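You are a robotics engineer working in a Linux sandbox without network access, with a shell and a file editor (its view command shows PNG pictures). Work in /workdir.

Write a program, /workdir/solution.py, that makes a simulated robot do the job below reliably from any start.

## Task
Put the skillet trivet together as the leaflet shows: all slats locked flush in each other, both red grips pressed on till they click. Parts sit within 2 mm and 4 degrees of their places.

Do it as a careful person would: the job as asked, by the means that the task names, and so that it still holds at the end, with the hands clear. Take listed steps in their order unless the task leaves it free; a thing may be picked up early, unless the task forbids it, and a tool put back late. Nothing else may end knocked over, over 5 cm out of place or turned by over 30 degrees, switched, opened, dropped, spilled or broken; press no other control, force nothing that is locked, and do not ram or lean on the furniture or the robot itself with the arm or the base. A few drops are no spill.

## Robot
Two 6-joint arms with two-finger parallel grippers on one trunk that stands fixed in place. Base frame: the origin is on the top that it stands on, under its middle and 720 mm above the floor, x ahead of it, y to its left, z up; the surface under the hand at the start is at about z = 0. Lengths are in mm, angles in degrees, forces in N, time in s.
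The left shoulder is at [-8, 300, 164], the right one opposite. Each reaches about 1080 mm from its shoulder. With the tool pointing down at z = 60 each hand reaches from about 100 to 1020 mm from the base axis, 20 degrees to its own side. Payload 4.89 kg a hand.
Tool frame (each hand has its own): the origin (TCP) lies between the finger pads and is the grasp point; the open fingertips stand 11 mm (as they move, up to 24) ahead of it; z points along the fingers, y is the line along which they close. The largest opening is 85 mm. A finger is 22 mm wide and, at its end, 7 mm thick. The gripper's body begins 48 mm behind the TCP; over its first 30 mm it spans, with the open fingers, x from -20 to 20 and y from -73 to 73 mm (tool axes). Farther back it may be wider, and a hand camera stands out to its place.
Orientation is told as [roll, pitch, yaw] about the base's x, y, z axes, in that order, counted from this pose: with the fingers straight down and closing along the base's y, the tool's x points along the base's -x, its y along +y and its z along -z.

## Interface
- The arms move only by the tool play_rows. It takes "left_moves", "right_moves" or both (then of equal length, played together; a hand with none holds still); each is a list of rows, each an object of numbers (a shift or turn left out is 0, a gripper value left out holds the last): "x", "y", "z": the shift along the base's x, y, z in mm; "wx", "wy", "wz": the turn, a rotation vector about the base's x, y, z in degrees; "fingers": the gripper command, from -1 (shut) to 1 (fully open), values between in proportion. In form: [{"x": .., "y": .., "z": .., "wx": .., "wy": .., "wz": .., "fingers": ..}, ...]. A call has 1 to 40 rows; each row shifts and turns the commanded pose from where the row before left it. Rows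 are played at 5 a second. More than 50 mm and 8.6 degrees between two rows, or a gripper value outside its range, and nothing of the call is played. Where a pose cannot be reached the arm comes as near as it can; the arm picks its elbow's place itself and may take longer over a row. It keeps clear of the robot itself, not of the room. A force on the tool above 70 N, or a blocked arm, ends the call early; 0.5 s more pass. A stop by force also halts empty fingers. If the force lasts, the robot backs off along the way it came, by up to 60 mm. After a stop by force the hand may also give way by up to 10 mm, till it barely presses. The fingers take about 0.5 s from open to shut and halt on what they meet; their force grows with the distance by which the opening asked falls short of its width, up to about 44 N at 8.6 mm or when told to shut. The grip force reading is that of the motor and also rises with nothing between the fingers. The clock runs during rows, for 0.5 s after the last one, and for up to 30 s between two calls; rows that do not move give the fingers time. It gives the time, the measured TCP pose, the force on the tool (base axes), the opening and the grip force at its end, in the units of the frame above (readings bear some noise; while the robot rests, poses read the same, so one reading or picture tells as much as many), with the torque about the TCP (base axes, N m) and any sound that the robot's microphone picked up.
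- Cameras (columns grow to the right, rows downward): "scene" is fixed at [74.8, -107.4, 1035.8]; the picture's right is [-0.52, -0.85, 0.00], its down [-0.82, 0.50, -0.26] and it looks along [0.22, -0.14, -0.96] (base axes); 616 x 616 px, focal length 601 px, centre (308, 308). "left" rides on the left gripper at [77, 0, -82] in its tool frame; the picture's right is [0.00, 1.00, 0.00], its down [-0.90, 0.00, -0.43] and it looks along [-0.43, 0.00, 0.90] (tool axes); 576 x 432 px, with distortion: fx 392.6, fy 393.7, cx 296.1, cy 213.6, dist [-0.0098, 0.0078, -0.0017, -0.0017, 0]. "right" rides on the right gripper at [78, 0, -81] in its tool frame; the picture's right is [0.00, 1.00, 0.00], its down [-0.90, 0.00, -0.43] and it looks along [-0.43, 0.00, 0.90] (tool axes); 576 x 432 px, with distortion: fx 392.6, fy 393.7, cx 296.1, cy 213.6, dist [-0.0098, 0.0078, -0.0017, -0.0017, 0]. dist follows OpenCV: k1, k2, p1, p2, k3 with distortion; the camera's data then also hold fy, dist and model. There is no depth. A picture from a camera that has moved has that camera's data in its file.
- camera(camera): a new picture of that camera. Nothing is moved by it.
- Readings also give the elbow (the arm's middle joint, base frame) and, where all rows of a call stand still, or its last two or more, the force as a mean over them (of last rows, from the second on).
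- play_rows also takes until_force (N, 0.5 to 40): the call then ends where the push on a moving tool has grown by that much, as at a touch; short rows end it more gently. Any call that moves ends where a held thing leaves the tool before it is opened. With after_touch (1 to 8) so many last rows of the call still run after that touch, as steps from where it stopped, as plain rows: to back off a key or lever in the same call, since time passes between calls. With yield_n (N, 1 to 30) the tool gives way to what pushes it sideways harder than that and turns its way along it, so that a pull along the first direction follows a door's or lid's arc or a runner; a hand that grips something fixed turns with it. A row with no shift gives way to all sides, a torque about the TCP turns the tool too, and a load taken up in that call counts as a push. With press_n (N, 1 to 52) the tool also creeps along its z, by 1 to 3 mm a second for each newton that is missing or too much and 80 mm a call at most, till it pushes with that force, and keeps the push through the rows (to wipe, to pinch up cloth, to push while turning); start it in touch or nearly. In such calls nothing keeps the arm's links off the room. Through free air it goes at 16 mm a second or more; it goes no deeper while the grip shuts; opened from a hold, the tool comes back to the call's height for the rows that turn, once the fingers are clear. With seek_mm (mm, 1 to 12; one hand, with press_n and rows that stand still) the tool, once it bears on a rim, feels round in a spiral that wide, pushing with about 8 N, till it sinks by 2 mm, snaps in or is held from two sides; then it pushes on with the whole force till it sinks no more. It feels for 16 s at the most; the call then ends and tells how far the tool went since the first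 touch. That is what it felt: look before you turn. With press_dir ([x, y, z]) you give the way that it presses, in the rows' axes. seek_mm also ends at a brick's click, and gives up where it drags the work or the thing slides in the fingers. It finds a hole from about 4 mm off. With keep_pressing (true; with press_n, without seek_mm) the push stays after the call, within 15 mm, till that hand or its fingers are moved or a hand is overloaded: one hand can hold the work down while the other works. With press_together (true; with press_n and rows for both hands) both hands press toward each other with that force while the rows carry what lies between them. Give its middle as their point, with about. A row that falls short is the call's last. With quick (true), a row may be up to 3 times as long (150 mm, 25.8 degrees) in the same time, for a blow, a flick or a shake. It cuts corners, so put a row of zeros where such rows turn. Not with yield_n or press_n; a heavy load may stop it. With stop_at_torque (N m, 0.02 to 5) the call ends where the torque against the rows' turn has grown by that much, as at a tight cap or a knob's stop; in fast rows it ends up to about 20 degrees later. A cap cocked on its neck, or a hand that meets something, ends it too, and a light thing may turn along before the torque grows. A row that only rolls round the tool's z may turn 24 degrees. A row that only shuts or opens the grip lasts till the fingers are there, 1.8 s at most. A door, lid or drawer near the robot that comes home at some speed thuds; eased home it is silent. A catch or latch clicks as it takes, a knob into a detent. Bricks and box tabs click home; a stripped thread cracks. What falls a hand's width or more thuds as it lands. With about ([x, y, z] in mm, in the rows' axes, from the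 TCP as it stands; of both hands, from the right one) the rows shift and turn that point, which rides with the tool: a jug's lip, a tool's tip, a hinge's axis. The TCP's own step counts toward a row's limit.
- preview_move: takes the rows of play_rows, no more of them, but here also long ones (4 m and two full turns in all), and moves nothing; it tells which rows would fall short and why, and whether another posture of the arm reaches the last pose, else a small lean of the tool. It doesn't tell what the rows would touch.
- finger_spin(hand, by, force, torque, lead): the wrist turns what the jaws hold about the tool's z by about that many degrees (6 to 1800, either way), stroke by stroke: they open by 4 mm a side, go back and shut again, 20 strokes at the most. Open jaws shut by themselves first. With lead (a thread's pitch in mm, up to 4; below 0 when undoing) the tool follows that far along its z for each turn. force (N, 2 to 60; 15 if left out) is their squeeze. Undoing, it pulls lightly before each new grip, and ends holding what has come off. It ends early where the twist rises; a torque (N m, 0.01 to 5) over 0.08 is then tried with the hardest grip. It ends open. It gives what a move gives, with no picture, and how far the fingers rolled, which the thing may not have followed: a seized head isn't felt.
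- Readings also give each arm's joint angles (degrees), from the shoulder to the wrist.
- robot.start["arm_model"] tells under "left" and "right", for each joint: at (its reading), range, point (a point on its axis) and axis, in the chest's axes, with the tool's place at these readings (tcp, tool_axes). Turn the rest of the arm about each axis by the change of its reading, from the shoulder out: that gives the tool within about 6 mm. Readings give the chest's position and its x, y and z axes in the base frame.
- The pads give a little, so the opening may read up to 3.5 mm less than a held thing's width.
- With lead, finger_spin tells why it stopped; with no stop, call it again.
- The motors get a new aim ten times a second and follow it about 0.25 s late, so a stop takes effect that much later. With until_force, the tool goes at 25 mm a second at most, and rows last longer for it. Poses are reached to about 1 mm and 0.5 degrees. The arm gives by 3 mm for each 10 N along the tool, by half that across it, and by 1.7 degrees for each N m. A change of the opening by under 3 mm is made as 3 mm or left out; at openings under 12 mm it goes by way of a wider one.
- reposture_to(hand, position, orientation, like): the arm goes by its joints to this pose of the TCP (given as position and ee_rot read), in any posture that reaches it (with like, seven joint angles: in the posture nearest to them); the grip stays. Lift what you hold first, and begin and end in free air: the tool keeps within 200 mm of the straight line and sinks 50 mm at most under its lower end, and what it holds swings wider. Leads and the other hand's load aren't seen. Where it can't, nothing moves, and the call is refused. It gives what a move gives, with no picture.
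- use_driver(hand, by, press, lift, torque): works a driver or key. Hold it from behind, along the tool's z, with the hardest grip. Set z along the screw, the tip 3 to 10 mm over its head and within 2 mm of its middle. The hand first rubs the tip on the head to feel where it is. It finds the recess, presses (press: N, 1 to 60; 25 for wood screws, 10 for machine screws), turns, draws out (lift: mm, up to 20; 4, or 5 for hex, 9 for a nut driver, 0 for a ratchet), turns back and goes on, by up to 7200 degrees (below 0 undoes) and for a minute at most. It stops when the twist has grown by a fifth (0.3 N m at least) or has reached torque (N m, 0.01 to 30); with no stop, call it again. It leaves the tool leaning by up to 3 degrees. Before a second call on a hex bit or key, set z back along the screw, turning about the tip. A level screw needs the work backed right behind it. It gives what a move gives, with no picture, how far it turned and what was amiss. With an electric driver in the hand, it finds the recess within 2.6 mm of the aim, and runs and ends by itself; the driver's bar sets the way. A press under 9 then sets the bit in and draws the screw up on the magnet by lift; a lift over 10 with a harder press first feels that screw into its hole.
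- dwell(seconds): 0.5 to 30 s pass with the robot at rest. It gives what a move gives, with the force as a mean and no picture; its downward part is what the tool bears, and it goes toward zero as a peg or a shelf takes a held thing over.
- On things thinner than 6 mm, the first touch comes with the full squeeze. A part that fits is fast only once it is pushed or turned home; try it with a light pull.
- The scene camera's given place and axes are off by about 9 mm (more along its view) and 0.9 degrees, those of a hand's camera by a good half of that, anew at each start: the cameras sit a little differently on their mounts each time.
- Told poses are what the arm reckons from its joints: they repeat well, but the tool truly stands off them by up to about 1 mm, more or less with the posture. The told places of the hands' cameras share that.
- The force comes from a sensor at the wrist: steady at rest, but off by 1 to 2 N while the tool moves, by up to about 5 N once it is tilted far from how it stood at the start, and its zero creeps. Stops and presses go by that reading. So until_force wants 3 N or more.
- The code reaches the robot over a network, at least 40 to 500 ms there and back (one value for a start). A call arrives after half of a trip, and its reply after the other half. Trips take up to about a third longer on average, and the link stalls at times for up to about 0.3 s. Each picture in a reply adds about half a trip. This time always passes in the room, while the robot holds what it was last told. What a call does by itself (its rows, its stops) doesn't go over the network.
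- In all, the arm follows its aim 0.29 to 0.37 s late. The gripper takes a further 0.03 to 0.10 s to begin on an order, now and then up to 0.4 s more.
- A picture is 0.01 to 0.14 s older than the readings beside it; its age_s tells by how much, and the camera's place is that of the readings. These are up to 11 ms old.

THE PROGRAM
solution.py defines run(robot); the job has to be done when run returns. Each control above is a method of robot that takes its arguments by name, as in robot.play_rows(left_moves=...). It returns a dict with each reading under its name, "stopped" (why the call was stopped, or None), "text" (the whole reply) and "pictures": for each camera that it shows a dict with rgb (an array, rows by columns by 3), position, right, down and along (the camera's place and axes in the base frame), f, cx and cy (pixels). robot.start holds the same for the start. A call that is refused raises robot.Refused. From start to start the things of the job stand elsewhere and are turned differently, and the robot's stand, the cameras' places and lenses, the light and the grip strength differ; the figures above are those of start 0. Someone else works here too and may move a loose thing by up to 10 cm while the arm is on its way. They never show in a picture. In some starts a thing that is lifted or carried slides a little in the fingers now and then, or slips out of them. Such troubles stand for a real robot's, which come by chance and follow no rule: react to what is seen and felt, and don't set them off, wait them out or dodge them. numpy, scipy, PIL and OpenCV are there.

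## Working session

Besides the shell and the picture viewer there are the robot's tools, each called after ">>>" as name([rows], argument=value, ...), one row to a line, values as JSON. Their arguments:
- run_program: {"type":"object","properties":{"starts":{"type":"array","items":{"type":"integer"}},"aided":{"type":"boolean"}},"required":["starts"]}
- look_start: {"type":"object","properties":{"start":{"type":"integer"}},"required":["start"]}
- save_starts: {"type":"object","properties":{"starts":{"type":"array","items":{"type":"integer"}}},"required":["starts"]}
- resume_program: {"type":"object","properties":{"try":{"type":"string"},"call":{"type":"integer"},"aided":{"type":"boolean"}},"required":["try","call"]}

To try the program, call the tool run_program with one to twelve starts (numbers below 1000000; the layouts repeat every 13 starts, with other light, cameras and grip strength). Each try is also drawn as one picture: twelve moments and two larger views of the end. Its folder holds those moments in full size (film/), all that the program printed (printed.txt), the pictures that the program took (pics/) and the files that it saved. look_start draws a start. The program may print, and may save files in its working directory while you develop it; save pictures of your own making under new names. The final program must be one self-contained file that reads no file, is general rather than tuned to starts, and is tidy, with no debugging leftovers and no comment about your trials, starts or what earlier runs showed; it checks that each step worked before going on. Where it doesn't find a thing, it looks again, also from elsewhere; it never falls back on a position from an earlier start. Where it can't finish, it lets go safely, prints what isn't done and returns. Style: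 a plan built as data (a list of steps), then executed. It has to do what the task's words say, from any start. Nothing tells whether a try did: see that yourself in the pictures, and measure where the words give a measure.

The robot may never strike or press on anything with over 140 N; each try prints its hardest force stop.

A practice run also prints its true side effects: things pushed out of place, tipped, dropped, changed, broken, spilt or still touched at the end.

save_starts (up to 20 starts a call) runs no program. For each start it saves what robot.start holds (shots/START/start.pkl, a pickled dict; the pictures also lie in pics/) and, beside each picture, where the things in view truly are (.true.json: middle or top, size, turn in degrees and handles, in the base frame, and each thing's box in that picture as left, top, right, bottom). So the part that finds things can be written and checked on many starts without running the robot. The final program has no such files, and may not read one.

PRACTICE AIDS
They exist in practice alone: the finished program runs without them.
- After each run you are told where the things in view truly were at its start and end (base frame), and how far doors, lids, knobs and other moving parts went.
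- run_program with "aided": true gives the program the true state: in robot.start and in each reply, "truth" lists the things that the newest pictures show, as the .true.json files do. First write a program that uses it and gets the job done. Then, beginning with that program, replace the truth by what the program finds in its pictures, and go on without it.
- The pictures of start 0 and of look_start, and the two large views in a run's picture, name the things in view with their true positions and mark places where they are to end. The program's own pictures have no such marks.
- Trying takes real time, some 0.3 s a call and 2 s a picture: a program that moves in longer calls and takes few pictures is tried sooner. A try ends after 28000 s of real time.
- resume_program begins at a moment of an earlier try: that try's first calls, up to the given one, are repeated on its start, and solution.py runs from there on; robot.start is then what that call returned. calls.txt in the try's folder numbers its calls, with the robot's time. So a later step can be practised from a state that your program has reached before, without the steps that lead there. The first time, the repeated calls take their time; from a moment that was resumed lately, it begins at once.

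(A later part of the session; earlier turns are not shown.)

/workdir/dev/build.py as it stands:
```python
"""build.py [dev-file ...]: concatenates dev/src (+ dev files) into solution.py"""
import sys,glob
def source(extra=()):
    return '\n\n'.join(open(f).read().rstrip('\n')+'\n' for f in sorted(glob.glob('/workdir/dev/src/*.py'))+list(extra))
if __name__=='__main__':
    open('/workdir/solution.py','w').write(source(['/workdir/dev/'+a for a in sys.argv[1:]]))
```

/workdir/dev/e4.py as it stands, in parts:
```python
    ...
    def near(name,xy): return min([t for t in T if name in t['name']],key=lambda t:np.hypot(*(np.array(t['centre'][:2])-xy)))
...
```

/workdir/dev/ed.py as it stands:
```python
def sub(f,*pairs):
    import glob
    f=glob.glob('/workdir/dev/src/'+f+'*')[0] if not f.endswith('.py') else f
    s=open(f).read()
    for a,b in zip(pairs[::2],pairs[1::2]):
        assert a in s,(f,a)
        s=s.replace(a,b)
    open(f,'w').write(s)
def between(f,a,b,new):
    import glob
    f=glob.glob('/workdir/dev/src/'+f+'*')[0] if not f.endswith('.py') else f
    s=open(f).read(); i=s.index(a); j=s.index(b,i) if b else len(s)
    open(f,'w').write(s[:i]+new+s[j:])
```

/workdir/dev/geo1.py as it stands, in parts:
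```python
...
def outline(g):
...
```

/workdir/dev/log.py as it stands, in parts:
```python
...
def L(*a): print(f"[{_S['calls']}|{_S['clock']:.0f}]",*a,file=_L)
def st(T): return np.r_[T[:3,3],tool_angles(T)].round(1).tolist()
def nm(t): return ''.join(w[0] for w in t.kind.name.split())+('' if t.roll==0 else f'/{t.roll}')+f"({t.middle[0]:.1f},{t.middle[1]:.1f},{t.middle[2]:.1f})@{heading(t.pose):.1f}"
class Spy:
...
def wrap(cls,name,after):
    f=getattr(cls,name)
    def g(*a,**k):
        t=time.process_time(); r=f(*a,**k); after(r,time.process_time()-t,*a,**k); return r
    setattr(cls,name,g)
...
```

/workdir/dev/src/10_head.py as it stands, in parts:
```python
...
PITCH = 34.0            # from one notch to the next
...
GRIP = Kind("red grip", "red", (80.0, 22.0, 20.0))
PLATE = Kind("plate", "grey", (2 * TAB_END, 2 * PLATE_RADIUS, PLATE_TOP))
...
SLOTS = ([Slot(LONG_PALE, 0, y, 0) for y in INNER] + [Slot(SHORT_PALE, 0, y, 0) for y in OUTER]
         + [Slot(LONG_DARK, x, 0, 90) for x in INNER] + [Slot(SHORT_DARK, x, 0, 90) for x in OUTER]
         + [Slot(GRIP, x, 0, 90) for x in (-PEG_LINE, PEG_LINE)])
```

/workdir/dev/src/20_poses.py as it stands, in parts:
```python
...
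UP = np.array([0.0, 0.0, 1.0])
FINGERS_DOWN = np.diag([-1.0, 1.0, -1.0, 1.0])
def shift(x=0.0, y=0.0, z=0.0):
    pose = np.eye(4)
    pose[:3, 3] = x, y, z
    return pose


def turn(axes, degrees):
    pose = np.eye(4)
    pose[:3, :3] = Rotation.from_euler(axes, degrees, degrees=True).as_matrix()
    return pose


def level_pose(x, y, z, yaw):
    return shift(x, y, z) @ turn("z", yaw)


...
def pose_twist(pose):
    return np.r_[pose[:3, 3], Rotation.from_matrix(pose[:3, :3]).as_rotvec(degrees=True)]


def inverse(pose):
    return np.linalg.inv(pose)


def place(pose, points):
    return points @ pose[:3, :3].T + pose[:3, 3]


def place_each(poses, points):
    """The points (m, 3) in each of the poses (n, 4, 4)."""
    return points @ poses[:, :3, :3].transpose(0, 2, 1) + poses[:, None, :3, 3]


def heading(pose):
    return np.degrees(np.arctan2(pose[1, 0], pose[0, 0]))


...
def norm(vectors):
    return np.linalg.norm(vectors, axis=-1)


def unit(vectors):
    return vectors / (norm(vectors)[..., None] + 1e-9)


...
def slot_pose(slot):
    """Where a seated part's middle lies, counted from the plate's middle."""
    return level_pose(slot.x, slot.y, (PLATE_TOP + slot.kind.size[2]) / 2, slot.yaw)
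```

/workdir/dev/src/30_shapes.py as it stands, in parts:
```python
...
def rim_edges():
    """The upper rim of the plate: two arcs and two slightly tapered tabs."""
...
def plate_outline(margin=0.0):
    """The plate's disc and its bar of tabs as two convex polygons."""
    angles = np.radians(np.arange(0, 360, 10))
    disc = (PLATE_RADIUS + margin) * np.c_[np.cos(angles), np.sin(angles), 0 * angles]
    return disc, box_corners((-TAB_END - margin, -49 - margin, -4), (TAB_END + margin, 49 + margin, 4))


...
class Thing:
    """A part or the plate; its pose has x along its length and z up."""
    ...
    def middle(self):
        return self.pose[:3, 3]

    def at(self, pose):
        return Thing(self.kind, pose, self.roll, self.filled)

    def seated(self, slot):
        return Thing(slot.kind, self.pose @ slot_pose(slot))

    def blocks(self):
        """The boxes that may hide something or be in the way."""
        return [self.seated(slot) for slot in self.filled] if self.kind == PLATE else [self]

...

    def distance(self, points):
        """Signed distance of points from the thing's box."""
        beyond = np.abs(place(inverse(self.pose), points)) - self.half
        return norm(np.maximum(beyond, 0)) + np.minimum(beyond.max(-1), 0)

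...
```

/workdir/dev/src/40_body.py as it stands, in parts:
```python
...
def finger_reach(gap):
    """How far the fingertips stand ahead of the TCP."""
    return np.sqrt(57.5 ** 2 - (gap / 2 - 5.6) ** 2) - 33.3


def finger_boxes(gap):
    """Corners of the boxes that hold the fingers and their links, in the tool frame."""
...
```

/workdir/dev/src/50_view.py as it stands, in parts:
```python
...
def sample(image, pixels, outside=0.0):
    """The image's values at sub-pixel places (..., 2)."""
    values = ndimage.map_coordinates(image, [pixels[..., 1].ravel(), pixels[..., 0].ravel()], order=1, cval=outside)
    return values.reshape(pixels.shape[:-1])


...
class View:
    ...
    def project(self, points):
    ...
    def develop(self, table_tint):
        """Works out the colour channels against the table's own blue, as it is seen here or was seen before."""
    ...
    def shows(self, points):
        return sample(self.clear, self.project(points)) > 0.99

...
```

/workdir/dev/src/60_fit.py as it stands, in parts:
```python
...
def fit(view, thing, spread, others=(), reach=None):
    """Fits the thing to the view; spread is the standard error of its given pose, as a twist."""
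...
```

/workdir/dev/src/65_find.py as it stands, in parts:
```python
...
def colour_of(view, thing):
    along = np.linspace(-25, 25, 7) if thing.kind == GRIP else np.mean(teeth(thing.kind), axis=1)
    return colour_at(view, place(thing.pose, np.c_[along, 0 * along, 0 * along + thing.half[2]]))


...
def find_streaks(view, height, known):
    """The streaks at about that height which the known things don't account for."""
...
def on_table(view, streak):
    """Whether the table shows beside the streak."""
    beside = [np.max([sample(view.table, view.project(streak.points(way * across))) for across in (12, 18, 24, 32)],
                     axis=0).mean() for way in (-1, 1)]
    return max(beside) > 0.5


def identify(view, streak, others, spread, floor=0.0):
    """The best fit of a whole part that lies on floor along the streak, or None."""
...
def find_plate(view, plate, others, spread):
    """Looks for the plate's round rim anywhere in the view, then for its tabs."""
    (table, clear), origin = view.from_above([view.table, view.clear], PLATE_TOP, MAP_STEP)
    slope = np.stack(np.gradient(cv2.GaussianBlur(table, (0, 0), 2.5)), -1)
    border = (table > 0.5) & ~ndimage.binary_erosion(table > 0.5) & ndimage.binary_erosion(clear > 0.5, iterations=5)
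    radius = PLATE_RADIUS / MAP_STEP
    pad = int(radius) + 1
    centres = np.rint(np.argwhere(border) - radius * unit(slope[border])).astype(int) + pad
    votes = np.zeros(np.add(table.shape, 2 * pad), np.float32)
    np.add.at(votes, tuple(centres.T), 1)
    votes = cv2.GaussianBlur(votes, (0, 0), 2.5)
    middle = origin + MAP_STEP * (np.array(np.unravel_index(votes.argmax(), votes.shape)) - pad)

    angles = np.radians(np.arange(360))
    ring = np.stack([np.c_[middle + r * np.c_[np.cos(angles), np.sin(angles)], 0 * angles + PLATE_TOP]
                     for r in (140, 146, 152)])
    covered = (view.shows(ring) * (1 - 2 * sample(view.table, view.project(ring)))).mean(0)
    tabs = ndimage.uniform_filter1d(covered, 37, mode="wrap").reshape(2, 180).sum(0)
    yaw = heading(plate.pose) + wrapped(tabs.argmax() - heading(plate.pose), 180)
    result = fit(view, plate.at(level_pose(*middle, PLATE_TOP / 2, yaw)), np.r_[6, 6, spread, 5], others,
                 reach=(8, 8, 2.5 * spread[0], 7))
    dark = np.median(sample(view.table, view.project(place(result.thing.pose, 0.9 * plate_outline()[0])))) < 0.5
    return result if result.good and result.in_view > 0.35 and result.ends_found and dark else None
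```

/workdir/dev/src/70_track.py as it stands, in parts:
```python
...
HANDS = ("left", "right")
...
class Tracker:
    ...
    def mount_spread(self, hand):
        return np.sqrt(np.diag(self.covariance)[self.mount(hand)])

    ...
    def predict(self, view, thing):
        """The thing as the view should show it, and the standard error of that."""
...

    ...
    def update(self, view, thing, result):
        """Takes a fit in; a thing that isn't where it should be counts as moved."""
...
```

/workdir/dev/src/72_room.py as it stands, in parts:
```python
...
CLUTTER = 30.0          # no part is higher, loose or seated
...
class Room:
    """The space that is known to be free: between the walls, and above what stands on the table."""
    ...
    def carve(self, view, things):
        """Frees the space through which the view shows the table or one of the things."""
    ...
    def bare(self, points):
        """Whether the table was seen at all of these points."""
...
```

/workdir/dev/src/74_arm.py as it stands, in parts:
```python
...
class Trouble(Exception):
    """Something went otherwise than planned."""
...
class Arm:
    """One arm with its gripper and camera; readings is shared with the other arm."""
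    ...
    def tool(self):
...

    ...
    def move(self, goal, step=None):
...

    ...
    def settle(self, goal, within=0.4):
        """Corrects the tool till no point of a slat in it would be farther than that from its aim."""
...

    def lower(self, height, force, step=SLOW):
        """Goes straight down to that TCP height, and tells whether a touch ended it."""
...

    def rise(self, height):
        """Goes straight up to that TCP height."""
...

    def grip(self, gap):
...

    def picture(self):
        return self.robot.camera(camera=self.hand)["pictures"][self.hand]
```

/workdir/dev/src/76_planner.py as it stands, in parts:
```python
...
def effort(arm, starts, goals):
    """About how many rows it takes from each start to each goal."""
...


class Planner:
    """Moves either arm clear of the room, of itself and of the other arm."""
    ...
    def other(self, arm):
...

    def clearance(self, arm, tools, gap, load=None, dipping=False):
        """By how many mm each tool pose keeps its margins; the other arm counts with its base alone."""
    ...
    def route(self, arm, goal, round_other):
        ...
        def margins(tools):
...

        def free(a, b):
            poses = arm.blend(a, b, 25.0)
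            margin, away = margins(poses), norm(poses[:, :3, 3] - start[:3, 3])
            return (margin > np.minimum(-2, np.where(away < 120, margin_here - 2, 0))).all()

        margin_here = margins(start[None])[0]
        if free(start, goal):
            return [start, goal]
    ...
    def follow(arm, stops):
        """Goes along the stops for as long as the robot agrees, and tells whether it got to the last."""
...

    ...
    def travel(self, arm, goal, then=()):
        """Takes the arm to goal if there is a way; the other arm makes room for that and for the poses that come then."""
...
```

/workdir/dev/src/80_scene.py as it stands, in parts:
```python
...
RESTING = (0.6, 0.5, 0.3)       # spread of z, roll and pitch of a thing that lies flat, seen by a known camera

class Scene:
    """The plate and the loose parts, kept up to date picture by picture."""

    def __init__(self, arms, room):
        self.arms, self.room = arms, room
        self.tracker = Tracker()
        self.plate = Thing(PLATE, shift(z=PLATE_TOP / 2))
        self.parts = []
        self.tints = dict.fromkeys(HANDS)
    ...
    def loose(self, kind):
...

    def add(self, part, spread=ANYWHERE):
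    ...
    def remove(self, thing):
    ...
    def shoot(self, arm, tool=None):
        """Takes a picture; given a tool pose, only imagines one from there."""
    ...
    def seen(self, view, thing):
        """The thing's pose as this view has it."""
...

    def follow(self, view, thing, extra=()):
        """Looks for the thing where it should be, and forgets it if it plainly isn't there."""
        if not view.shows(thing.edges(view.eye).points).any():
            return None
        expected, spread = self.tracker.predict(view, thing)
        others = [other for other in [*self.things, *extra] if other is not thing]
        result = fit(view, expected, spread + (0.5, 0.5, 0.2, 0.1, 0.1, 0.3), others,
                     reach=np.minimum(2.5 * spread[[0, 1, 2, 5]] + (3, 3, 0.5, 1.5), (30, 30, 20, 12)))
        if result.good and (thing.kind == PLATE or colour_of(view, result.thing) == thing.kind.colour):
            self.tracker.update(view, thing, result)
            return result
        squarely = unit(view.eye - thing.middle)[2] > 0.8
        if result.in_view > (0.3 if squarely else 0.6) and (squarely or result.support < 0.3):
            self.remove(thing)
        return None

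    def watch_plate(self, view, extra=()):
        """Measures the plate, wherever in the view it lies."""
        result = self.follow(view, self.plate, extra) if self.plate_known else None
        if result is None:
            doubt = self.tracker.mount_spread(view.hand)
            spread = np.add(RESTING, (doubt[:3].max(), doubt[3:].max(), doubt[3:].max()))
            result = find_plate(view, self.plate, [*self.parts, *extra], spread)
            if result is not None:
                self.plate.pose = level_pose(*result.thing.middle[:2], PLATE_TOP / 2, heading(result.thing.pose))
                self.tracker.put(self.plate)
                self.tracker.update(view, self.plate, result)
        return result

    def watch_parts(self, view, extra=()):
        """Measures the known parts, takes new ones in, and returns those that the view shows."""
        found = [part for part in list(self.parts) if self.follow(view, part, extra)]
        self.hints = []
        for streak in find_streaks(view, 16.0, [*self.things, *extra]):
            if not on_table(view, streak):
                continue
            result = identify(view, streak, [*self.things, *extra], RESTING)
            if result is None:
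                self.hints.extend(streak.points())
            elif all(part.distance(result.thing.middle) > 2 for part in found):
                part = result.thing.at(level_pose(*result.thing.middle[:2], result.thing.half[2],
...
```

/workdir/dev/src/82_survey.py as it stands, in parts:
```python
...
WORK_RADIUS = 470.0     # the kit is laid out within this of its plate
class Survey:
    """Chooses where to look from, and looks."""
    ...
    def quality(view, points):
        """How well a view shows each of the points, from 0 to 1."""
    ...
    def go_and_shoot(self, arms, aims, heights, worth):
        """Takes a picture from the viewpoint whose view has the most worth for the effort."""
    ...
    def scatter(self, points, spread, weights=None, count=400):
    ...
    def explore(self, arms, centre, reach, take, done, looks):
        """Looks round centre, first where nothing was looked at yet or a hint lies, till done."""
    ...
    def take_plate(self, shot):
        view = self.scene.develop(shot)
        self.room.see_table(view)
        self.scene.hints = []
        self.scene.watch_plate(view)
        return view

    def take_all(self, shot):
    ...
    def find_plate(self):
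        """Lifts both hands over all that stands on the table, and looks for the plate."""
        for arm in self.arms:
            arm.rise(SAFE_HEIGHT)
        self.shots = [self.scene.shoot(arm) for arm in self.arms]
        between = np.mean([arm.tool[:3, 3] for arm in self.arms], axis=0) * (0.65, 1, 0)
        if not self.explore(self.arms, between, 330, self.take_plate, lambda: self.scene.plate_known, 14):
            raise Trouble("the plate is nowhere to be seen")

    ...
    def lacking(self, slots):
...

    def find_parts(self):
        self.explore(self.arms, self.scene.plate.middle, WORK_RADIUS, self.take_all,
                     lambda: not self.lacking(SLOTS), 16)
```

View /tmp/a.png

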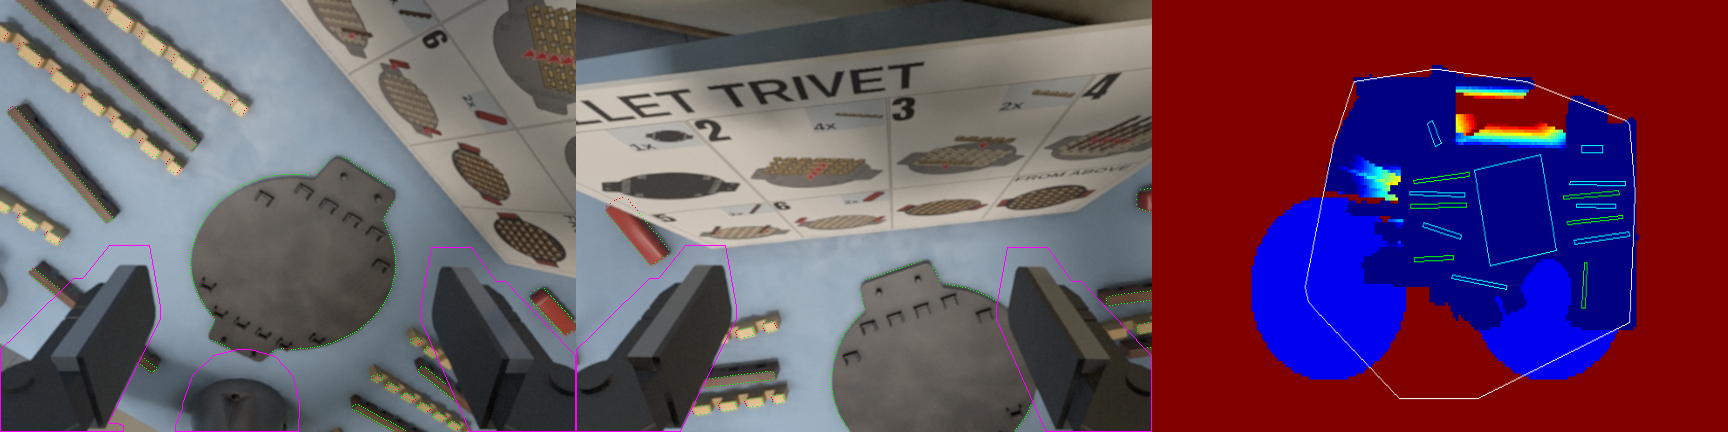

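```bash
cd /workdir && python3 - <<'E'
exec(open('/workdir/dev/ed.py').read())
between('80','    def follow(self',None,'''    def follow(self, view, thing, extra=()):
        """Looks for the thing where it should be, and forgets it if the table shows there instead."""
        expected, spread = self.tracker.predict(view, thing)
        others = [other for other in [*self.things, *extra] if other is not thing]
        result = fit(view, expected, spread + (0.5, 0.5, 0.2, 0.1, 0.1, 0.3), others,
                     reach=np.minimum(2.5 * spread[[0, 1, 2, 5]] + (3, 3, 0.5, 1.5), (30, 30, 20, 12)))
        if result.good and (thing.kind == PLATE or colour_of(view, result.thing) == thing.kind.colour):
            self.tracker.update(view, thing, result)
            return result
        top = expected.top()
        top = top[view.shows(top)]
        if len(top) > 4 and sample(view.table, view.project(top)).mean() > (0.1 if thing.kind == PLATE else 0.3):
            self.remove(thing)
        return None

    def watch_plate(self, view, extra=()):
        """Measures the plate, wherever in the view it lies."""
        result = self.follow(view, self.plate, extra) if self.plate_known else None
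        if result is None and (not self.plate_known or view.shows(self.plate.top()).mean() > 0.3):
            doubt = self.tracker.mount_spread(view.hand)
            spread = np.add(RESTING, (doubt[:3].max(), doubt[3:].max(), doubt[3:].max()))
            result = find_plate(view, self.plate, [*self.parts, *extra], spread)
            if result is not None:
                self.plate.pose = levelled(result.thing)
                self.tracker.put(self.plate)
                self.tracker.update(view, self.plate, result)
        return result

    def watch_parts(self, view, extra=()):
        """Measures the known parts and takes new ones in; returns the fits of those that the view shows."""
        fits = {part: self.follow(view, part, extra) for part in list(self.parts) if view.shows(part.top()).any()}
        fits = {part: result for part, result in fits.items() if result is not None}
        self.hints = []
        for streak in find_streaks(view, 16.0, [self.plate] * self.plate_known + [*fits, *extra]):
            if not on_table(view, streak):
                continue
            squarely = unit(view.eye - streak.points())[:, 2].min() > 0.76
            result = identify(view, streak, [*fits, *extra], RESTING) if squarely else None
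            if result is None:
                self.hints += [point for point in streak.points()
                               if all(part.distance(point) > 12 for part in self.parts)]
            elif not any(part.overlaps(result.thing) for part in fits):
                part = result.thing.at(levelled(result.thing))
                for stale in [other for other in self.parts if other.overlaps(part)]:
                    self.remove(stale)
                self.add(part)
                self.tracker.update(view, part, result)
                fits[part] = result
        return fits

    def watch(self, view, extra=()):
        """The fits of all things that the view shows."""
        result = self.watch_plate(view, extra)
        return {**({self.plate: result} if result else {}), **self.watch_parts(view, extra)}
''')
sub('80','''class Scene:''','''def levelled(thing):
    """The thing's pose as it lies flat on the table."""
    return level_pose(*thing.middle[:2], thing.half[2], heading(thing.pose))


class Scene:''')
sub('30','''    def distance(self, points):''','''    def top(self):
        """Points spread over the thing's upper face, well inside its outline."""
        if self.kind == PLATE:
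            return place(self.pose, np.concatenate([share * plate_outline()[0] for share in (0.55, 0.9)]))
        along = np.linspace(4 - self.half[0], self.half[0] - 4, 21)
        return place(self.pose, np.c_[along, 0 * along, 0 * along + self.half[2]])

    def overlaps(self, other):
        return np.mean(self.distance(other.top()) < 3) > 0.25

    def distance(self, points):''')
sub('65','place(result.thing.pose, 0.9 * plate_outline()[0])','result.thing.top()')
sub('82','''        self.scene.watch_plate(view)
        self.scene.watch_parts(view)
        self.room.carve(view, self.scene.things)''','''        self.room.carve(view, [thing for thing, result in self.scene.watch(view).items() if result.support > 0.85])''')
sub('82','''    def find_parts(self):
        self.explore(self.arms, self.scene.plate.middle, WORK_RADIUS, self.take_all,
                     lambda: not self.lacking(SLOTS), 16)''','''    def find_parts(self):
        self.explore(self.arms, self.scene.plate.middle, WORK_RADIUS, self.take_all,
                     lambda: not self.lacking(SLOTS), 16)

    def search(self, last_place, found):
        """Looks for a lost thing, first near its last place and then all round the plate."""
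        self.shots = []
        return any(self.explore(self.arms, centre, reach, self.take_all, found, looks)
                   for centre, reach, looks in ((last_place, 170, 4), (self.scene.plate.middle, WORK_RADIUS, 14)))

    def inspect(self, arms, points, heights):
        """A view that shows the points well."""
        return self.scene.develop(self.go_and_shoot(
            arms, self.scatter(points.mean(0)[None], 35, count=200), heights,
            lambda view: (view.shows(points).mean() + self.quality(view, points).mean()) ** 3))''')
sub('74','''    def picture(self):''','''    def held(self, tool):
        """The part in the fingers, if any, with the tool at that pose."""
        return [] if self.load is None else [self.load.at(tool @ self.load.pose)]

    def picture(self):''')
sub('76','''            margin, away = margins(poses), norm(poses[:, :3, 3] - start[:3, 3])
            return (margin > np.minimum(-2, np.where(away < 120, margin_here - 2, 0))).all()

        margin_here = margins(start[None])[0]
''','''            near_end = cdist(poses[:, :3, 3], ends[:, :3, 3]) < 120
            return (margins(poses) > (near_end * shortfall).min(1) - 2).all()

        ends = np.array([start, goal])
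        shortfall = np.clip(margins(ends), (-np.inf, -8), 0)
''')
E
cat > dev/src/85_handling.py <<'E'
# ---------------------------------------------------------------- choosing an arm and a hold

CARRY_HEIGHT = CLUTTER + 8.0        # of a carried part's underside
FITTING_DEPTH = {"pale": 13.0, "dark": 7.5, "red": 12.0}    # how far down a part the fingers may go to seat it
FLIPS = np.array([np.eye(4), turn("z", 180)])


def hold_on(part, offset, lean, depth, gap):
    """The tool's pose in the part's frame, with the lowest corner of the fingertips that far under its top."""
    pose, tip = turn("y", lean) @ FINGERS_DOWN, finger_reach(gap)
    lowest = place(pose, np.array([[-11, 0, tip], [11, 0, tip]]))[:, 2].min()
    return shift(offset - place(pose, (tip - 4) * UP)[0], 0, part.half[2] - depth - lowest) @ pose


def lowest_tip(tool, gap):
    return place(tool, finger_boxes(gap)[0])[:, 2].min()


def lifted(tools, part):
    """The tool poses that carry the part, given those that hold it where it is."""
    return shift(z=CARRY_HEIGHT - part.corners()[:, 2].min()) @ tools


@dataclass
class Handling:
    """One way to take a part and to put it somewhere."""
    cost: float
    arm: Arm
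    part: Thing
    grasp: np.ndarray       # the tool's pose in the part's frame
    opening: int
    target: Thing


class Chooser:
    """Weighs the ways in which the arms could move a part."""

    def __init__(self, arms, planner, scene):
        self.arms, self.planner, self.scene = arms, planner, scene
        self.random = np.random.default_rng(2)

    @staticmethod
    def holds(arm, part, fitting):
        """Holds with their costs. For fitting, the camera has to look down on the part's end."""
        half = part.half[0]
        if fitting:
            offsets = [x for x in np.arange(-2, 3) * (20 if part.kind == GRIP else PITCH) if abs(x) < half - 5]
            leans, depth = (0, 10, -10, 20, -20), FITTING_DEPTH[part.kind.colour]
        else:
            offsets = np.linspace(14 - half, half - 14, 7)
            leans, depth = (0, 15, -15, 30, -30, 45, -45), 2 * part.half[2] - 4.5
        offsets, leans = np.array(list(product(offsets, leans))).T
        holds = np.array([hold_on(part, *pair, depth, 2 * part.half[1]) for pair in zip(offsets, leans)])
        end = np.array([-half, 0, part.half[2]])
        cameras = holds @ arm.mount
        sight = place_each(inverse(cameras), end[None])[:, 0]
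        costs = 0.3 * np.abs(leans) + 0.04 * np.abs(offsets) + 0.08 * np.abs(cameras[:, 0, 3] - end[0])
        shown = (np.abs(sight[:, 1]) < 0.49 * sight[:, 2]) & (offsets + half > 30)
        return holds[shown | (not fitting)], (costs + 15 * (offsets + half < 30))[shown | (not fitting)]

    def tightness(self, arm, tools, part, gap):
        """What it costs to be near the limits at these poses and over them."""
        margin = np.minimum(self.planner.clearance(arm, tools, gap, dipping=True),
                            self.planner.clearance(arm, lifted(tools, part), gap, dipping=True))
        return np.where(margin > 0, 0.4 * np.maximum(18 - margin, 0), np.inf)

    def finger_room(self, tools, part, gap):
        """The gap between the open fingers and the parts beside the one to be taken."""
        corners = np.concatenate(finger_boxes(gap)[:4])
        points = place_each(tools, np.r_[corners, corners * (0, 1, 1)])
        others = [block for thing in self.scene.things if thing is not part for block in thing.blocks()]
        return np.min([np.full(len(tools), 10.0)] + [other.distance(points).min(1) for other in others
                                                    if norm(other.middle - part.middle) < 260], axis=0)

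    def ways(self, part, target, fitting):
        """All ways to take the part and put it at target, the best first."""
        ways = []
        width = round(2 * part.half[1])
        for arm in self.arms:
            holds, costs = self.holds(arm, part, fitting)
            grasps = (FLIPS[:, None] @ holds).reshape(-1, 4, 4)
            takes, puts = part.pose @ grasps, target.pose @ grasps
            rooms = np.array([self.finger_room(takes, part, width + play) for play in (14, 9)])
            narrow = rooms[0] < 3
            room = np.where(narrow, rooms[1], rooms[0])
            take = (self.tightness(arm, takes, part, width + 14) + 0.1 * effort(arm, arm.tool, takes)[0] + 4 * narrow
                    + np.where(room > 0.5, 3 * np.maximum(4 - room, 0), np.inf))
            put, carry = self.tightness(arm, puts, target, width + 14), 0.15 * effort(arm, takes, puts)
            for a, k in product(range(2), range(len(holds))):
                first, lasts = a * len(holds) + k, [k, len(holds) + k]
                cost = costs[k] + take[first] + (put[lasts] + carry[first, lasts]).min()
                if np.isfinite(cost):
                    ways.append(Handling(cost, arm, part, grasps[first], width + (9 if narrow[first] else 14), target))
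        return sorted(ways, key=lambda way: way.cost)

    def puts(self, arm, target):
        """The tool poses that would put the held part at target, the best first."""
        tools = target.pose @ FLIPS @ inverse(arm.load.pose)
        costs = self.tightness(arm, tools, target, arm.gap + 14) + 0.15 * effort(arm, arm.tool, tools)[0]
        return [tools[k] for k in costs.argsort() if np.isfinite(costs[k])]

    def free_spots(self, part, near):
        """The part at places on the bare table that leave room for the fingers, the nearest first."""
        middles = self.scene.plate.middle[:2] + self.random.uniform(-WORK_RADIUS, WORK_RADIUS, (2500, 2))
        patch = np.array(list(product(np.linspace(-12 - part.half[0], part.half[0] + 12, 17), (-28, -14, 0, 14, 28), [0])))
        for x, y in middles[norm(middles - near[:2]).argsort()]:
            spot = part.at(level_pose(x, y, part.half[2], self.random.uniform(-180, 180)))
            points = place(spot.pose, patch)
            if self.scene.room.bare(points) and all(
                    thing.distance(points).min() > 6 for thing in self.scene.things if thing is not part):
                yield spot

    def staging(self, part, target):
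        """Ways to move the part to a spot from which it can be fitted at target."""
        ways = []
        for spot in islice(self.free_spots(part, (part.middle + target.middle) / 2), 120):
            there = self.ways(part, spot, fitting=False)[:1]
            onward = there and self.ways(spot, target, fitting=True)[:1]
            if onward:
                ways.append(replace(there[0], cost=there[0].cost + onward[0].cost))
            if len(ways) == 6:
                break
        return sorted(ways, key=lambda way: way.cost)
E
cat > dev/src/90_job.py <<'E'
# ---------------------------------------------------------------- doing the steps

IN_HAND = np.array([6.0, 1.0, 1.5, 0.6, 2.0, 0.7])      # spread of a part's pose in the fingers
NUDGE = (1.5, 1.5, 0.7)                                 # by how much fitting a part may shift the plate


class Job:
    """The robot's skills for this job. Each raises Trouble where it didn't work, and can then be begun again."""

    def __init__(self, robot):
        readings = dict(robot.start)
        self.arms = [Arm(robot, hand, readings) for hand in HANDS]
        room = Room(self.arms)
        self.planner, self.scene = Planner(self.arms, room), Scene(self.arms, room)
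        self.survey = Survey(self.arms, self.planner, self.scene)
        self.chooser = Chooser(self.arms, self.planner, self.scene)
        self.plate = self.scene.plate
        self.last_place = None      # of the part that was handled last

    def look(self, arm):
        view = self.scene.develop(self.scene.shoot(arm))
        return view, self.scene.watch(view, arm.held(view.tool))

    def need_plate(self):
        if not self.scene.plate_known and not self.survey.search(self.plate.middle, lambda: self.scene.plate_known):
            raise Trouble("the plate is nowhere to be seen")

    def pick(self, ways):
        """Takes a part up in the first of these ways that has a free route, and returns that way."""
        for way in ways[:6]:
            way.arm.grip(way.opening)
            take = way.part.pose @ way.grasp
            if self.planner.travel(way.arm, lifted(take, way.part), then=[take]):
                break
        else:
            raise Trouble("no arm has a free way to the part")
        arm, part = way.arm, way.part
        self.last_place = part.middle
        view, fits = self.look(arm)
        if part not in fits:
            self.scene.remove(part)
            raise Trouble(f"the {part.kind.name} isn't where it lay")
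        part = part.at(levelled(part.at(self.scene.seen(view, part))))
        take = part.pose @ way.grasp
        arm.settle(lifted(take, part), within=1.2)
        self.scene.remove(way.part)
        if arm.lower(take[2, 3], force=8, step=5):
            raise Trouble(f"the fingers met something beside the {part.kind.name}")
        arm.grip(0)
        if abs(arm.gap - 2 * part.half[1]) > 2.5:
            raise Trouble(f"the fingers didn't get hold of the {part.kind.name}")
        arm.load = part.at(inverse(way.grasp))
        arm.rise(lifted(take, part)[2, 3])
        return way

    def carry(self, arm, target):
        """Brings the held part over target, and tells whether that could be done."""
        return any(self.planner.travel(arm, lifted(put, target), then=[put]) for put in self.chooser.puts(arm, target))

    def put_at(self, arm, pose):
        """The tool pose, near the present one, that would put the held part at pose."""
        tools = pose @ FLIPS @ inverse(arm.load.pose)
        return max(tools, key=lambda tool: tool[:3, 1] @ arm.tool[:3, 1])

    def release(self, arm, play):
        part, = arm.held(arm.tool)
        arm.load = None
        arm.grip(2 * part.half[1] + play)
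        arm.rise(arm.tool[2, 3] + CARRY_HEIGHT + 2 - lowest_tip(arm.tool, arm.gap))
        return part

    def set_down(self, arm, spots):
        """Puts the held part on the first of these free spots that the arm can get to."""
        spot = next((spot for spot in spots if self.carry(arm, spot)), None)
        if spot is None:
            raise Trouble("there is no free spot to put the part down")
        arm.lower(self.put_at(arm, spot.pose)[2, 3] - 1.5, force=6)
        part = self.release(arm, 14)
        self.last_place = part.middle
        self.scene.add(part.at(levelled(part)), (3, 3, 2))

    def fetch(self, slot):
        """Gets a part for the slot into a hand that can fit it, by way of a free spot if need be."""
        for _ in range(3):
            if not self.scene.loose(slot.kind) and not self.survey.search(
                    self.plate.middle if self.last_place is None else self.last_place,
                    lambda: self.scene.loose(slot.kind)):
                raise Trouble(f"no {slot.kind.name} is to be seen")
            target, parts = self.plate.seated(slot), self.scene.loose(slot.kind)
            ways = [way for part in parts for way in self.chooser.ways(part, target, fitting=True)[:3]]
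            if ways:
                return self.pick(sorted(ways, key=lambda way: way.cost)).arm
            ways = next(filter(None, (self.chooser.staging(part, target) for part in parts)), None)
            if ways is None:
                raise Trouble(f"no arm can bring a {slot.kind.name} to its place")
            way = self.pick(ways)
            self.set_down(way.arm, [way.target] + [other.target for other in ways if other is not way])
        raise Trouble(f"the {slot.kind.name} doesn't get within reach")

    def measure_load(self, arm, view):
        held, = arm.held(view.tool)
        result = fit(view, held, IN_HAND, reach=(22, 2.5, 3, 1.5))
        if not result.good:
            raise Trouble(f"the {held.kind.name} doesn't sit well in the fingers")
        arm.load = held.at(inverse(view.tool) @ result.thing.pose)

    def aim(self, arm, slot):
        """Lines the held part up over its slot by sight, and returns the tool pose that seats it."""
        for _ in range(4):
            view = self.scene.develop(self.scene.shoot(arm))
            self.measure_load(arm, view)
            if self.scene.watch_plate(view, arm.held(view.tool)) is None:
                if arm.tool[2, 3] > 120:
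                    self.scene.remove(self.plate)
                if not self.scene.plate_known:
                    raise Trouble("the plate isn't where it lay")
                if not self.planner.travel(arm, shift(z=70) @ arm.tool):
                    raise Trouble("the plate can't be seen from over its slot")
                continue
            target = Thing(slot.kind, self.scene.seen(view, self.plate) @ slot_pose(slot))
            put = self.put_at(arm, target.pose)
            error = pose_twist(inverse(lifted(put, target)) @ arm.tool)
            if norm((lifted(put, target) - arm.tool)[:2, 3]) < 5 and norm(error[3:]) < 3:
                arm.settle(lifted(put, target))
                return put
            if not self.carry(arm, target):
                raise Trouble("the slot is out of this arm's reach")
        raise Trouble(f"the {slot.kind.name} doesn't line up with its slot")

    def insert(self, arm, slot):
        """Lowers the held part into its slot as far as the fingers can follow, and lets go."""
        put = self.aim(arm, slot)
        depth = put[2, 3] + (max(CLUTTER + 1 - lowest_tip(put, arm.gap), 0) if slot.kind.colour == "dark" else -1.5)
        arm.snapped = False
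        arm.lower(depth, force=12)
        self.scene.tracker.put(self.plate, NUDGE)
        if arm.tool[2, 3] - depth > (5.5 if slot.kind == GRIP else 3.5):
            raise Trouble(f"the {slot.kind.name} didn't go into its slot")
        self.release(arm, 10)
        self.plate.filled.append(slot)

    def press(self, arm, slot):
        """Presses a part home with shut fingers, and tells by how much it still stands proud."""
        part = self.plate.seated(slot)
        arm.grip(0)
        along = place(inverse(part.pose), arm.tool[:3, 3] + finger_reach(0) * arm.tool[:3, 2])[0]
        spots = np.array([shift(*(-share * along * part.pose[:3, 0])) @ arm.tool for share in (1, 0.5, 0)])
        spots[:, 2, 3] += part.corners()[:, 2].max() - lowest_tip(arm.tool, 0)
        free = self.planner.clearance(arm, spots, 0, dipping=True) > -3
        spot = spots[np.append(free[:-1], True).argmax()]
        arm.move(shift(z=CARRY_HEIGHT + 2 - part.corners()[:, 2].max()) @ spot)
        for force in (20, 40) if slot.kind == GRIP else (15,):
            arm.lower(spot[2, 3] - 20, force, step=2)
            if arm.snapped:
                break
        proud = arm.tool[2, 3] - spot[2, 3]
        arm.rise(arm.tool[2, 3] + 14)
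        self.scene.tracker.put(self.plate, NUDGE)
        return proud

    def check(self, arm, slot):
        """Whether a picture shows the part in its slot."""
        points = np.r_[self.plate.seated(slot).top(), place(self.plate.pose, rim_edges().points[::6])]
        view = self.survey.inspect([arm], points, (180, 230))
        fits = self.scene.watch(view)
        part = Thing(slot.kind, self.scene.seen(view, self.plate) @ slot_pose(slot))
        result = fit(view, part, (1.5, 1.0, 0.4, 0.3, 0.3, 0.7))
        return result, pose_twist(inverse(part.pose) @ result.thing.pose)

    def seat(self, slot):
        """Gets a part into the slot and makes sure that it is home."""
        self.need_plate()
        arm = next((arm for arm in self.arms if arm.load is not None), None) or self.fetch(slot)
        if not self.carry(arm, self.plate.seated(slot)):
            self.set_down(arm, islice(self.chooser.free_spots(arm.load, arm.tool[:3, 3]), 40))
            raise Trouble("the slot is out of this arm's reach")
        self.insert(arm, slot)
        self.press(arm, slot)
        self.check(arm, slot)

    def recover(self):
        """Gets both hands up out of any contact, and notes a part that is no longer held."""
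        for arm in self.arms:
            if arm.load is not None and arm.gap < 2 * arm.load.half[1] - 4:
                self.last_place, arm.load = arm.tool[:3, 3], None
            if arm.load is None and arm.gap > 3 and lowest_tip(arm.tool, arm.gap) < CLUTTER:
                arm.grip(arm.gap + 6)
            lowest = min([lowest_tip(arm.tool, arm.gap)] + [part.corners()[:, 2].min() for part in arm.held(arm.tool)])
            arm.rise(arm.tool[2, 3] + CARRY_HEIGHT + 1 - lowest)
E
cat > dev/src/99_run.py <<'E'
# ---------------------------------------------------------------- the plan

@dataclass
class Step:
    name: str
    action: object
    arguments: tuple = ()
    tries: int = 3


def make_plan(job):
    return [Step("find the plate", job.survey.find_plate),
            *(Step(f"calibrate the {arm.hand} camera", job.survey.calibrate, (arm,)) for arm in job.arms),
            Step("look behind the plate", job.survey.look_past_plate),
            Step("find the parts", job.survey.find_parts),
            *(Step(f"seat part {number}, a {slot.kind.name}", job.seat, (slot,), 8)
              for number, slot in enumerate(SLOTS, 1))]


def attempt(job, step, refused):
    """Does the step, beginning again after any trouble, and tells whether it worked."""
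    for tried in range(step.tries):
        try:
            if tried:
                job.recover()
            step.action(*step.arguments)
            return True
        except (Trouble, refused) as trouble:
            print(f"{step.name}: {trouble}")
    return False


def run(robot):
    job = Job(robot)
    plan = make_plan(job)
    for done, step in enumerate(plan):
        if not attempt(job, step, robot.Refused):
            print("Not done:", "; ".join(left.name for left in plan[done:]))
            return
    print("The trivet is put together.")
E
cat >> dev/log.py <<'E'
_print=print
def print(*a): L('PRINT',*a); _print(*[str(x)[:150] for x in a])
wrap(Job,'pick',lambda r,dt,s,ways:L('PICKED',r.arm.hand,nm(r.part),f'cost {r.cost:.1f}','grasp',st(r.grasp),'open',r.opening))
wrap(Job,'measure_load',lambda r,dt,s,arm,v:L('   load',st(inverse(arm.load.pose))))
wrap(Job,'aim',lambda r,dt,s,arm,slot:L('AIM',SLOTS.index(slot),st(r),'now',st(arm.tool)))
wrap(Job,'press',lambda r,dt,s,arm,slot:L('PRESS proud',round(r,2),arm.snapped))
wrap(Job,'check',lambda r,dt,s,arm,slot:L('CHECK',SLOTS.index(slot),f'{r[0].in_view:.2f} {r[0].support:.2f} ends {r[0].ends_found},{r[0].ends_missing}',r[1]))
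wrap(Chooser,'staging',lambda r,dt,s,p,t:L('STAGING',nm(p),[(w.arm.hand,round(w.cost),nm(w.target)) for w in r[:2]],f'{dt:.1f}s'))
_run=run
def run(robot):
    try: _run(Spy(robot))
    finally: _print(_S['n'],'shots; real',round(time.time()-_t0),'cpu',round(time.process_time()))
E
python3 dev/build.py log.py && cd /tmp && python3 -c "import sys; sys.path.insert(0,'/workdir'); import solution"
```

```text
(no output)
```

>>> run_program(starts=[4], aided=true)

```text
start 4: the program crashed; ended at 2 s after 1 calls; force stops 0; side effects: none; picture: runs/009_start4/film.png
truly, at the start (base frame, mm): trivet plate middle [267.0, -60.0, 10.0], turned -90.0 degrees; short pale slat middle [151.0, 193.0, 11.0], turned -66.0 degrees; short dark slat middle [272.0, -317.0, 11.0], turned -91.0 degrees; long pale slat middle [227.0, -343.0, 11.0], turned -85.0 degrees; long dark slat middle [29.0, 190.0, 11.0], turned 129.0 degrees; long pale slat middle [286.0, 271.0, 11.0], turned -87.0 degrees; long dark slat middle [190.0, -354.0, 11.0], turned -90.0 degrees; long pale slat middle [319.0, -358.0, 11.0], turned -93.0 degrees; long dark slat middle [319.0, 234.0, 11.0], turned -90.0 degrees; long pale slat middle [362.0, 234.0, 11.0], turned -90.0 degrees; long dark slat middle [363.0, -372.0, 11.0], turned -93.0 degrees; short pale slat middle [52.0, -170.0, 11.0], turned 28.0 degrees; short dark slat middle [231.0, 281.0, 11.0], turned -85.0 degrees; trivet grip middle [493.0, 292.0, 10.0], turned 26.0 degrees; trivet grip middle [450.0, -322.0, 10.0], turned 156.0 degrees; leaflet middle [559.0, -6.0, 133.0], turned -90.0 degrees
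truly, at the end (base frame, mm): trivet plate middle [267.0, -60.0, 10.0], turned -90.0 degrees; short pale slat middle [151.0, 193.0, 11.0], turned -66.0 degrees; short dark slat middle [272.0, -317.0, 11.0], turned -91.0 degrees; long pale slat middle [227.0, -343.0, 11.0], turned -85.0 degrees; long dark slat middle [29.0, 190.0, 11.0], turned 129.0 degrees; long pale slat middle [286.0, 271.0, 11.0], turned -87.0 degrees; long dark slat middle [190.0, -354.0, 11.0], turned -90.0 degrees; long pale slat middle [319.0, -358.0, 11.0], turned -93.0 degrees; long dark slat middle [319.0, 234.0, 11.0], turned -90.0 degrees; long pale slat middle [362.0, 234.0, 11.0], turned -90.0 degrees; long dark slat middle [363.0, -372.0, 11.0], turned -93.0 degrees; short pale slat middle [52.0, -170.0, 11.0], turned 28.0 degrees; short dark slat middle [231.0, 281.0, 11.0], turned -85.0 degrees; trivet grip middle [493.0, 292.0, 10.0], turned 26.0 degrees; trivet grip middle [450.0, -322.0, 10.0], turned 156.0 degrees; leaflet middle [559.0, -6.0, 133.0], turned -90.0 degrees
0 shots; real 2 cpu 1
Traceback (most recent call last):
  File "solution.py", line 1958, in run
    try: _run(Spy(robot))
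         ~~~~^^^^^^^^^^^^
  File "solution.py", line 1894, in run
    if not attempt(job, step, robot.Refused):
           ~~~~~~~^^^^^^^^^^^^^^^^^^^^^^^^^^
  File "solution.py", line 1883, in attempt
    step.action(*step.arguments)
    ~~~~~~~~~~~^^^^^^^^^^^^^^^^^
  File "solution.py", line 1490, in find_plate
    arm.rise(SAFE_HEIGHT)
    ~~~~~~~~^^^^^^^^^^^^^
  File "solution.py", line 1123, in rise
    self.move(shift(z=height - self.tool[2, 3]) @ self.tool, CARRYING)
    ~~~~~~~~~^^^^^^^^^^^^^^^^^^^^^^^^^^^^^^^^^^^^^^^^^^^^^^^^^^^^^^^^^
  File "solution.py", line 1098, in move
    self.play(self.rows_to(goal, step or (FAST if self.load is None else CARRYING)) + [STILL])
    ~~~~~~~~~^^^^^^^^^^^^^^^^^^^^^^^^^^^^^^^^^^^^^^^^^^^^^^^^^^^^^^^^^^^^^^^^^^^^^^^^^^^^^^^^^
  File "solution.py", line 1085, in play
    reply = self.robot.play_rows(**{self.hand + "_moves": rows[first:first + ROWS_PER_CALL]}, **options)
  File "solution.py", line 1919, in f
    L(' ',h[0],len(rows),{k:v for k,v in kw.items() if not k.endswith('moves')} or '',rep[h+'_position'],rep[h+'_ee_rot'],'F',rep[h+'_ft_force'],'gap',rep[h+'_finger_gap'],(rep['stopped'] or '')[:110],ex or '')
    ~^^^^^^^^^^^^^^^^^^^^^^^^^^^^^^^^^^^^^^^^^^^^^^^^^^^^^^^^^^^^^^^^^^^^^^^^^^^^^^^^^^^^^^^^^^^^^^^^^^^^^^^^^^^^^^^^^^^^^^^^^^^^^^^^^^^^^^^^^^^^^^^^^^^^^^^^^^^^^^^^^^^^^^^^^^^^^^^^^^^^^^^^^^^^^^^^^^^^^^^^^^^^^
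  File "solution.py", line 1904, in L
    def L(*a): print(f"[{_S['calls']}|{_S['clock']:.0f}]",*a,file=_L)
               ~~~~~^^^^^^^^^^^^^^^^^^^^^^^^^^^^^^^^^^^^^^^^^^^^^^^^^
TypeError: print() got an unexpected keyword argument 'file'
```

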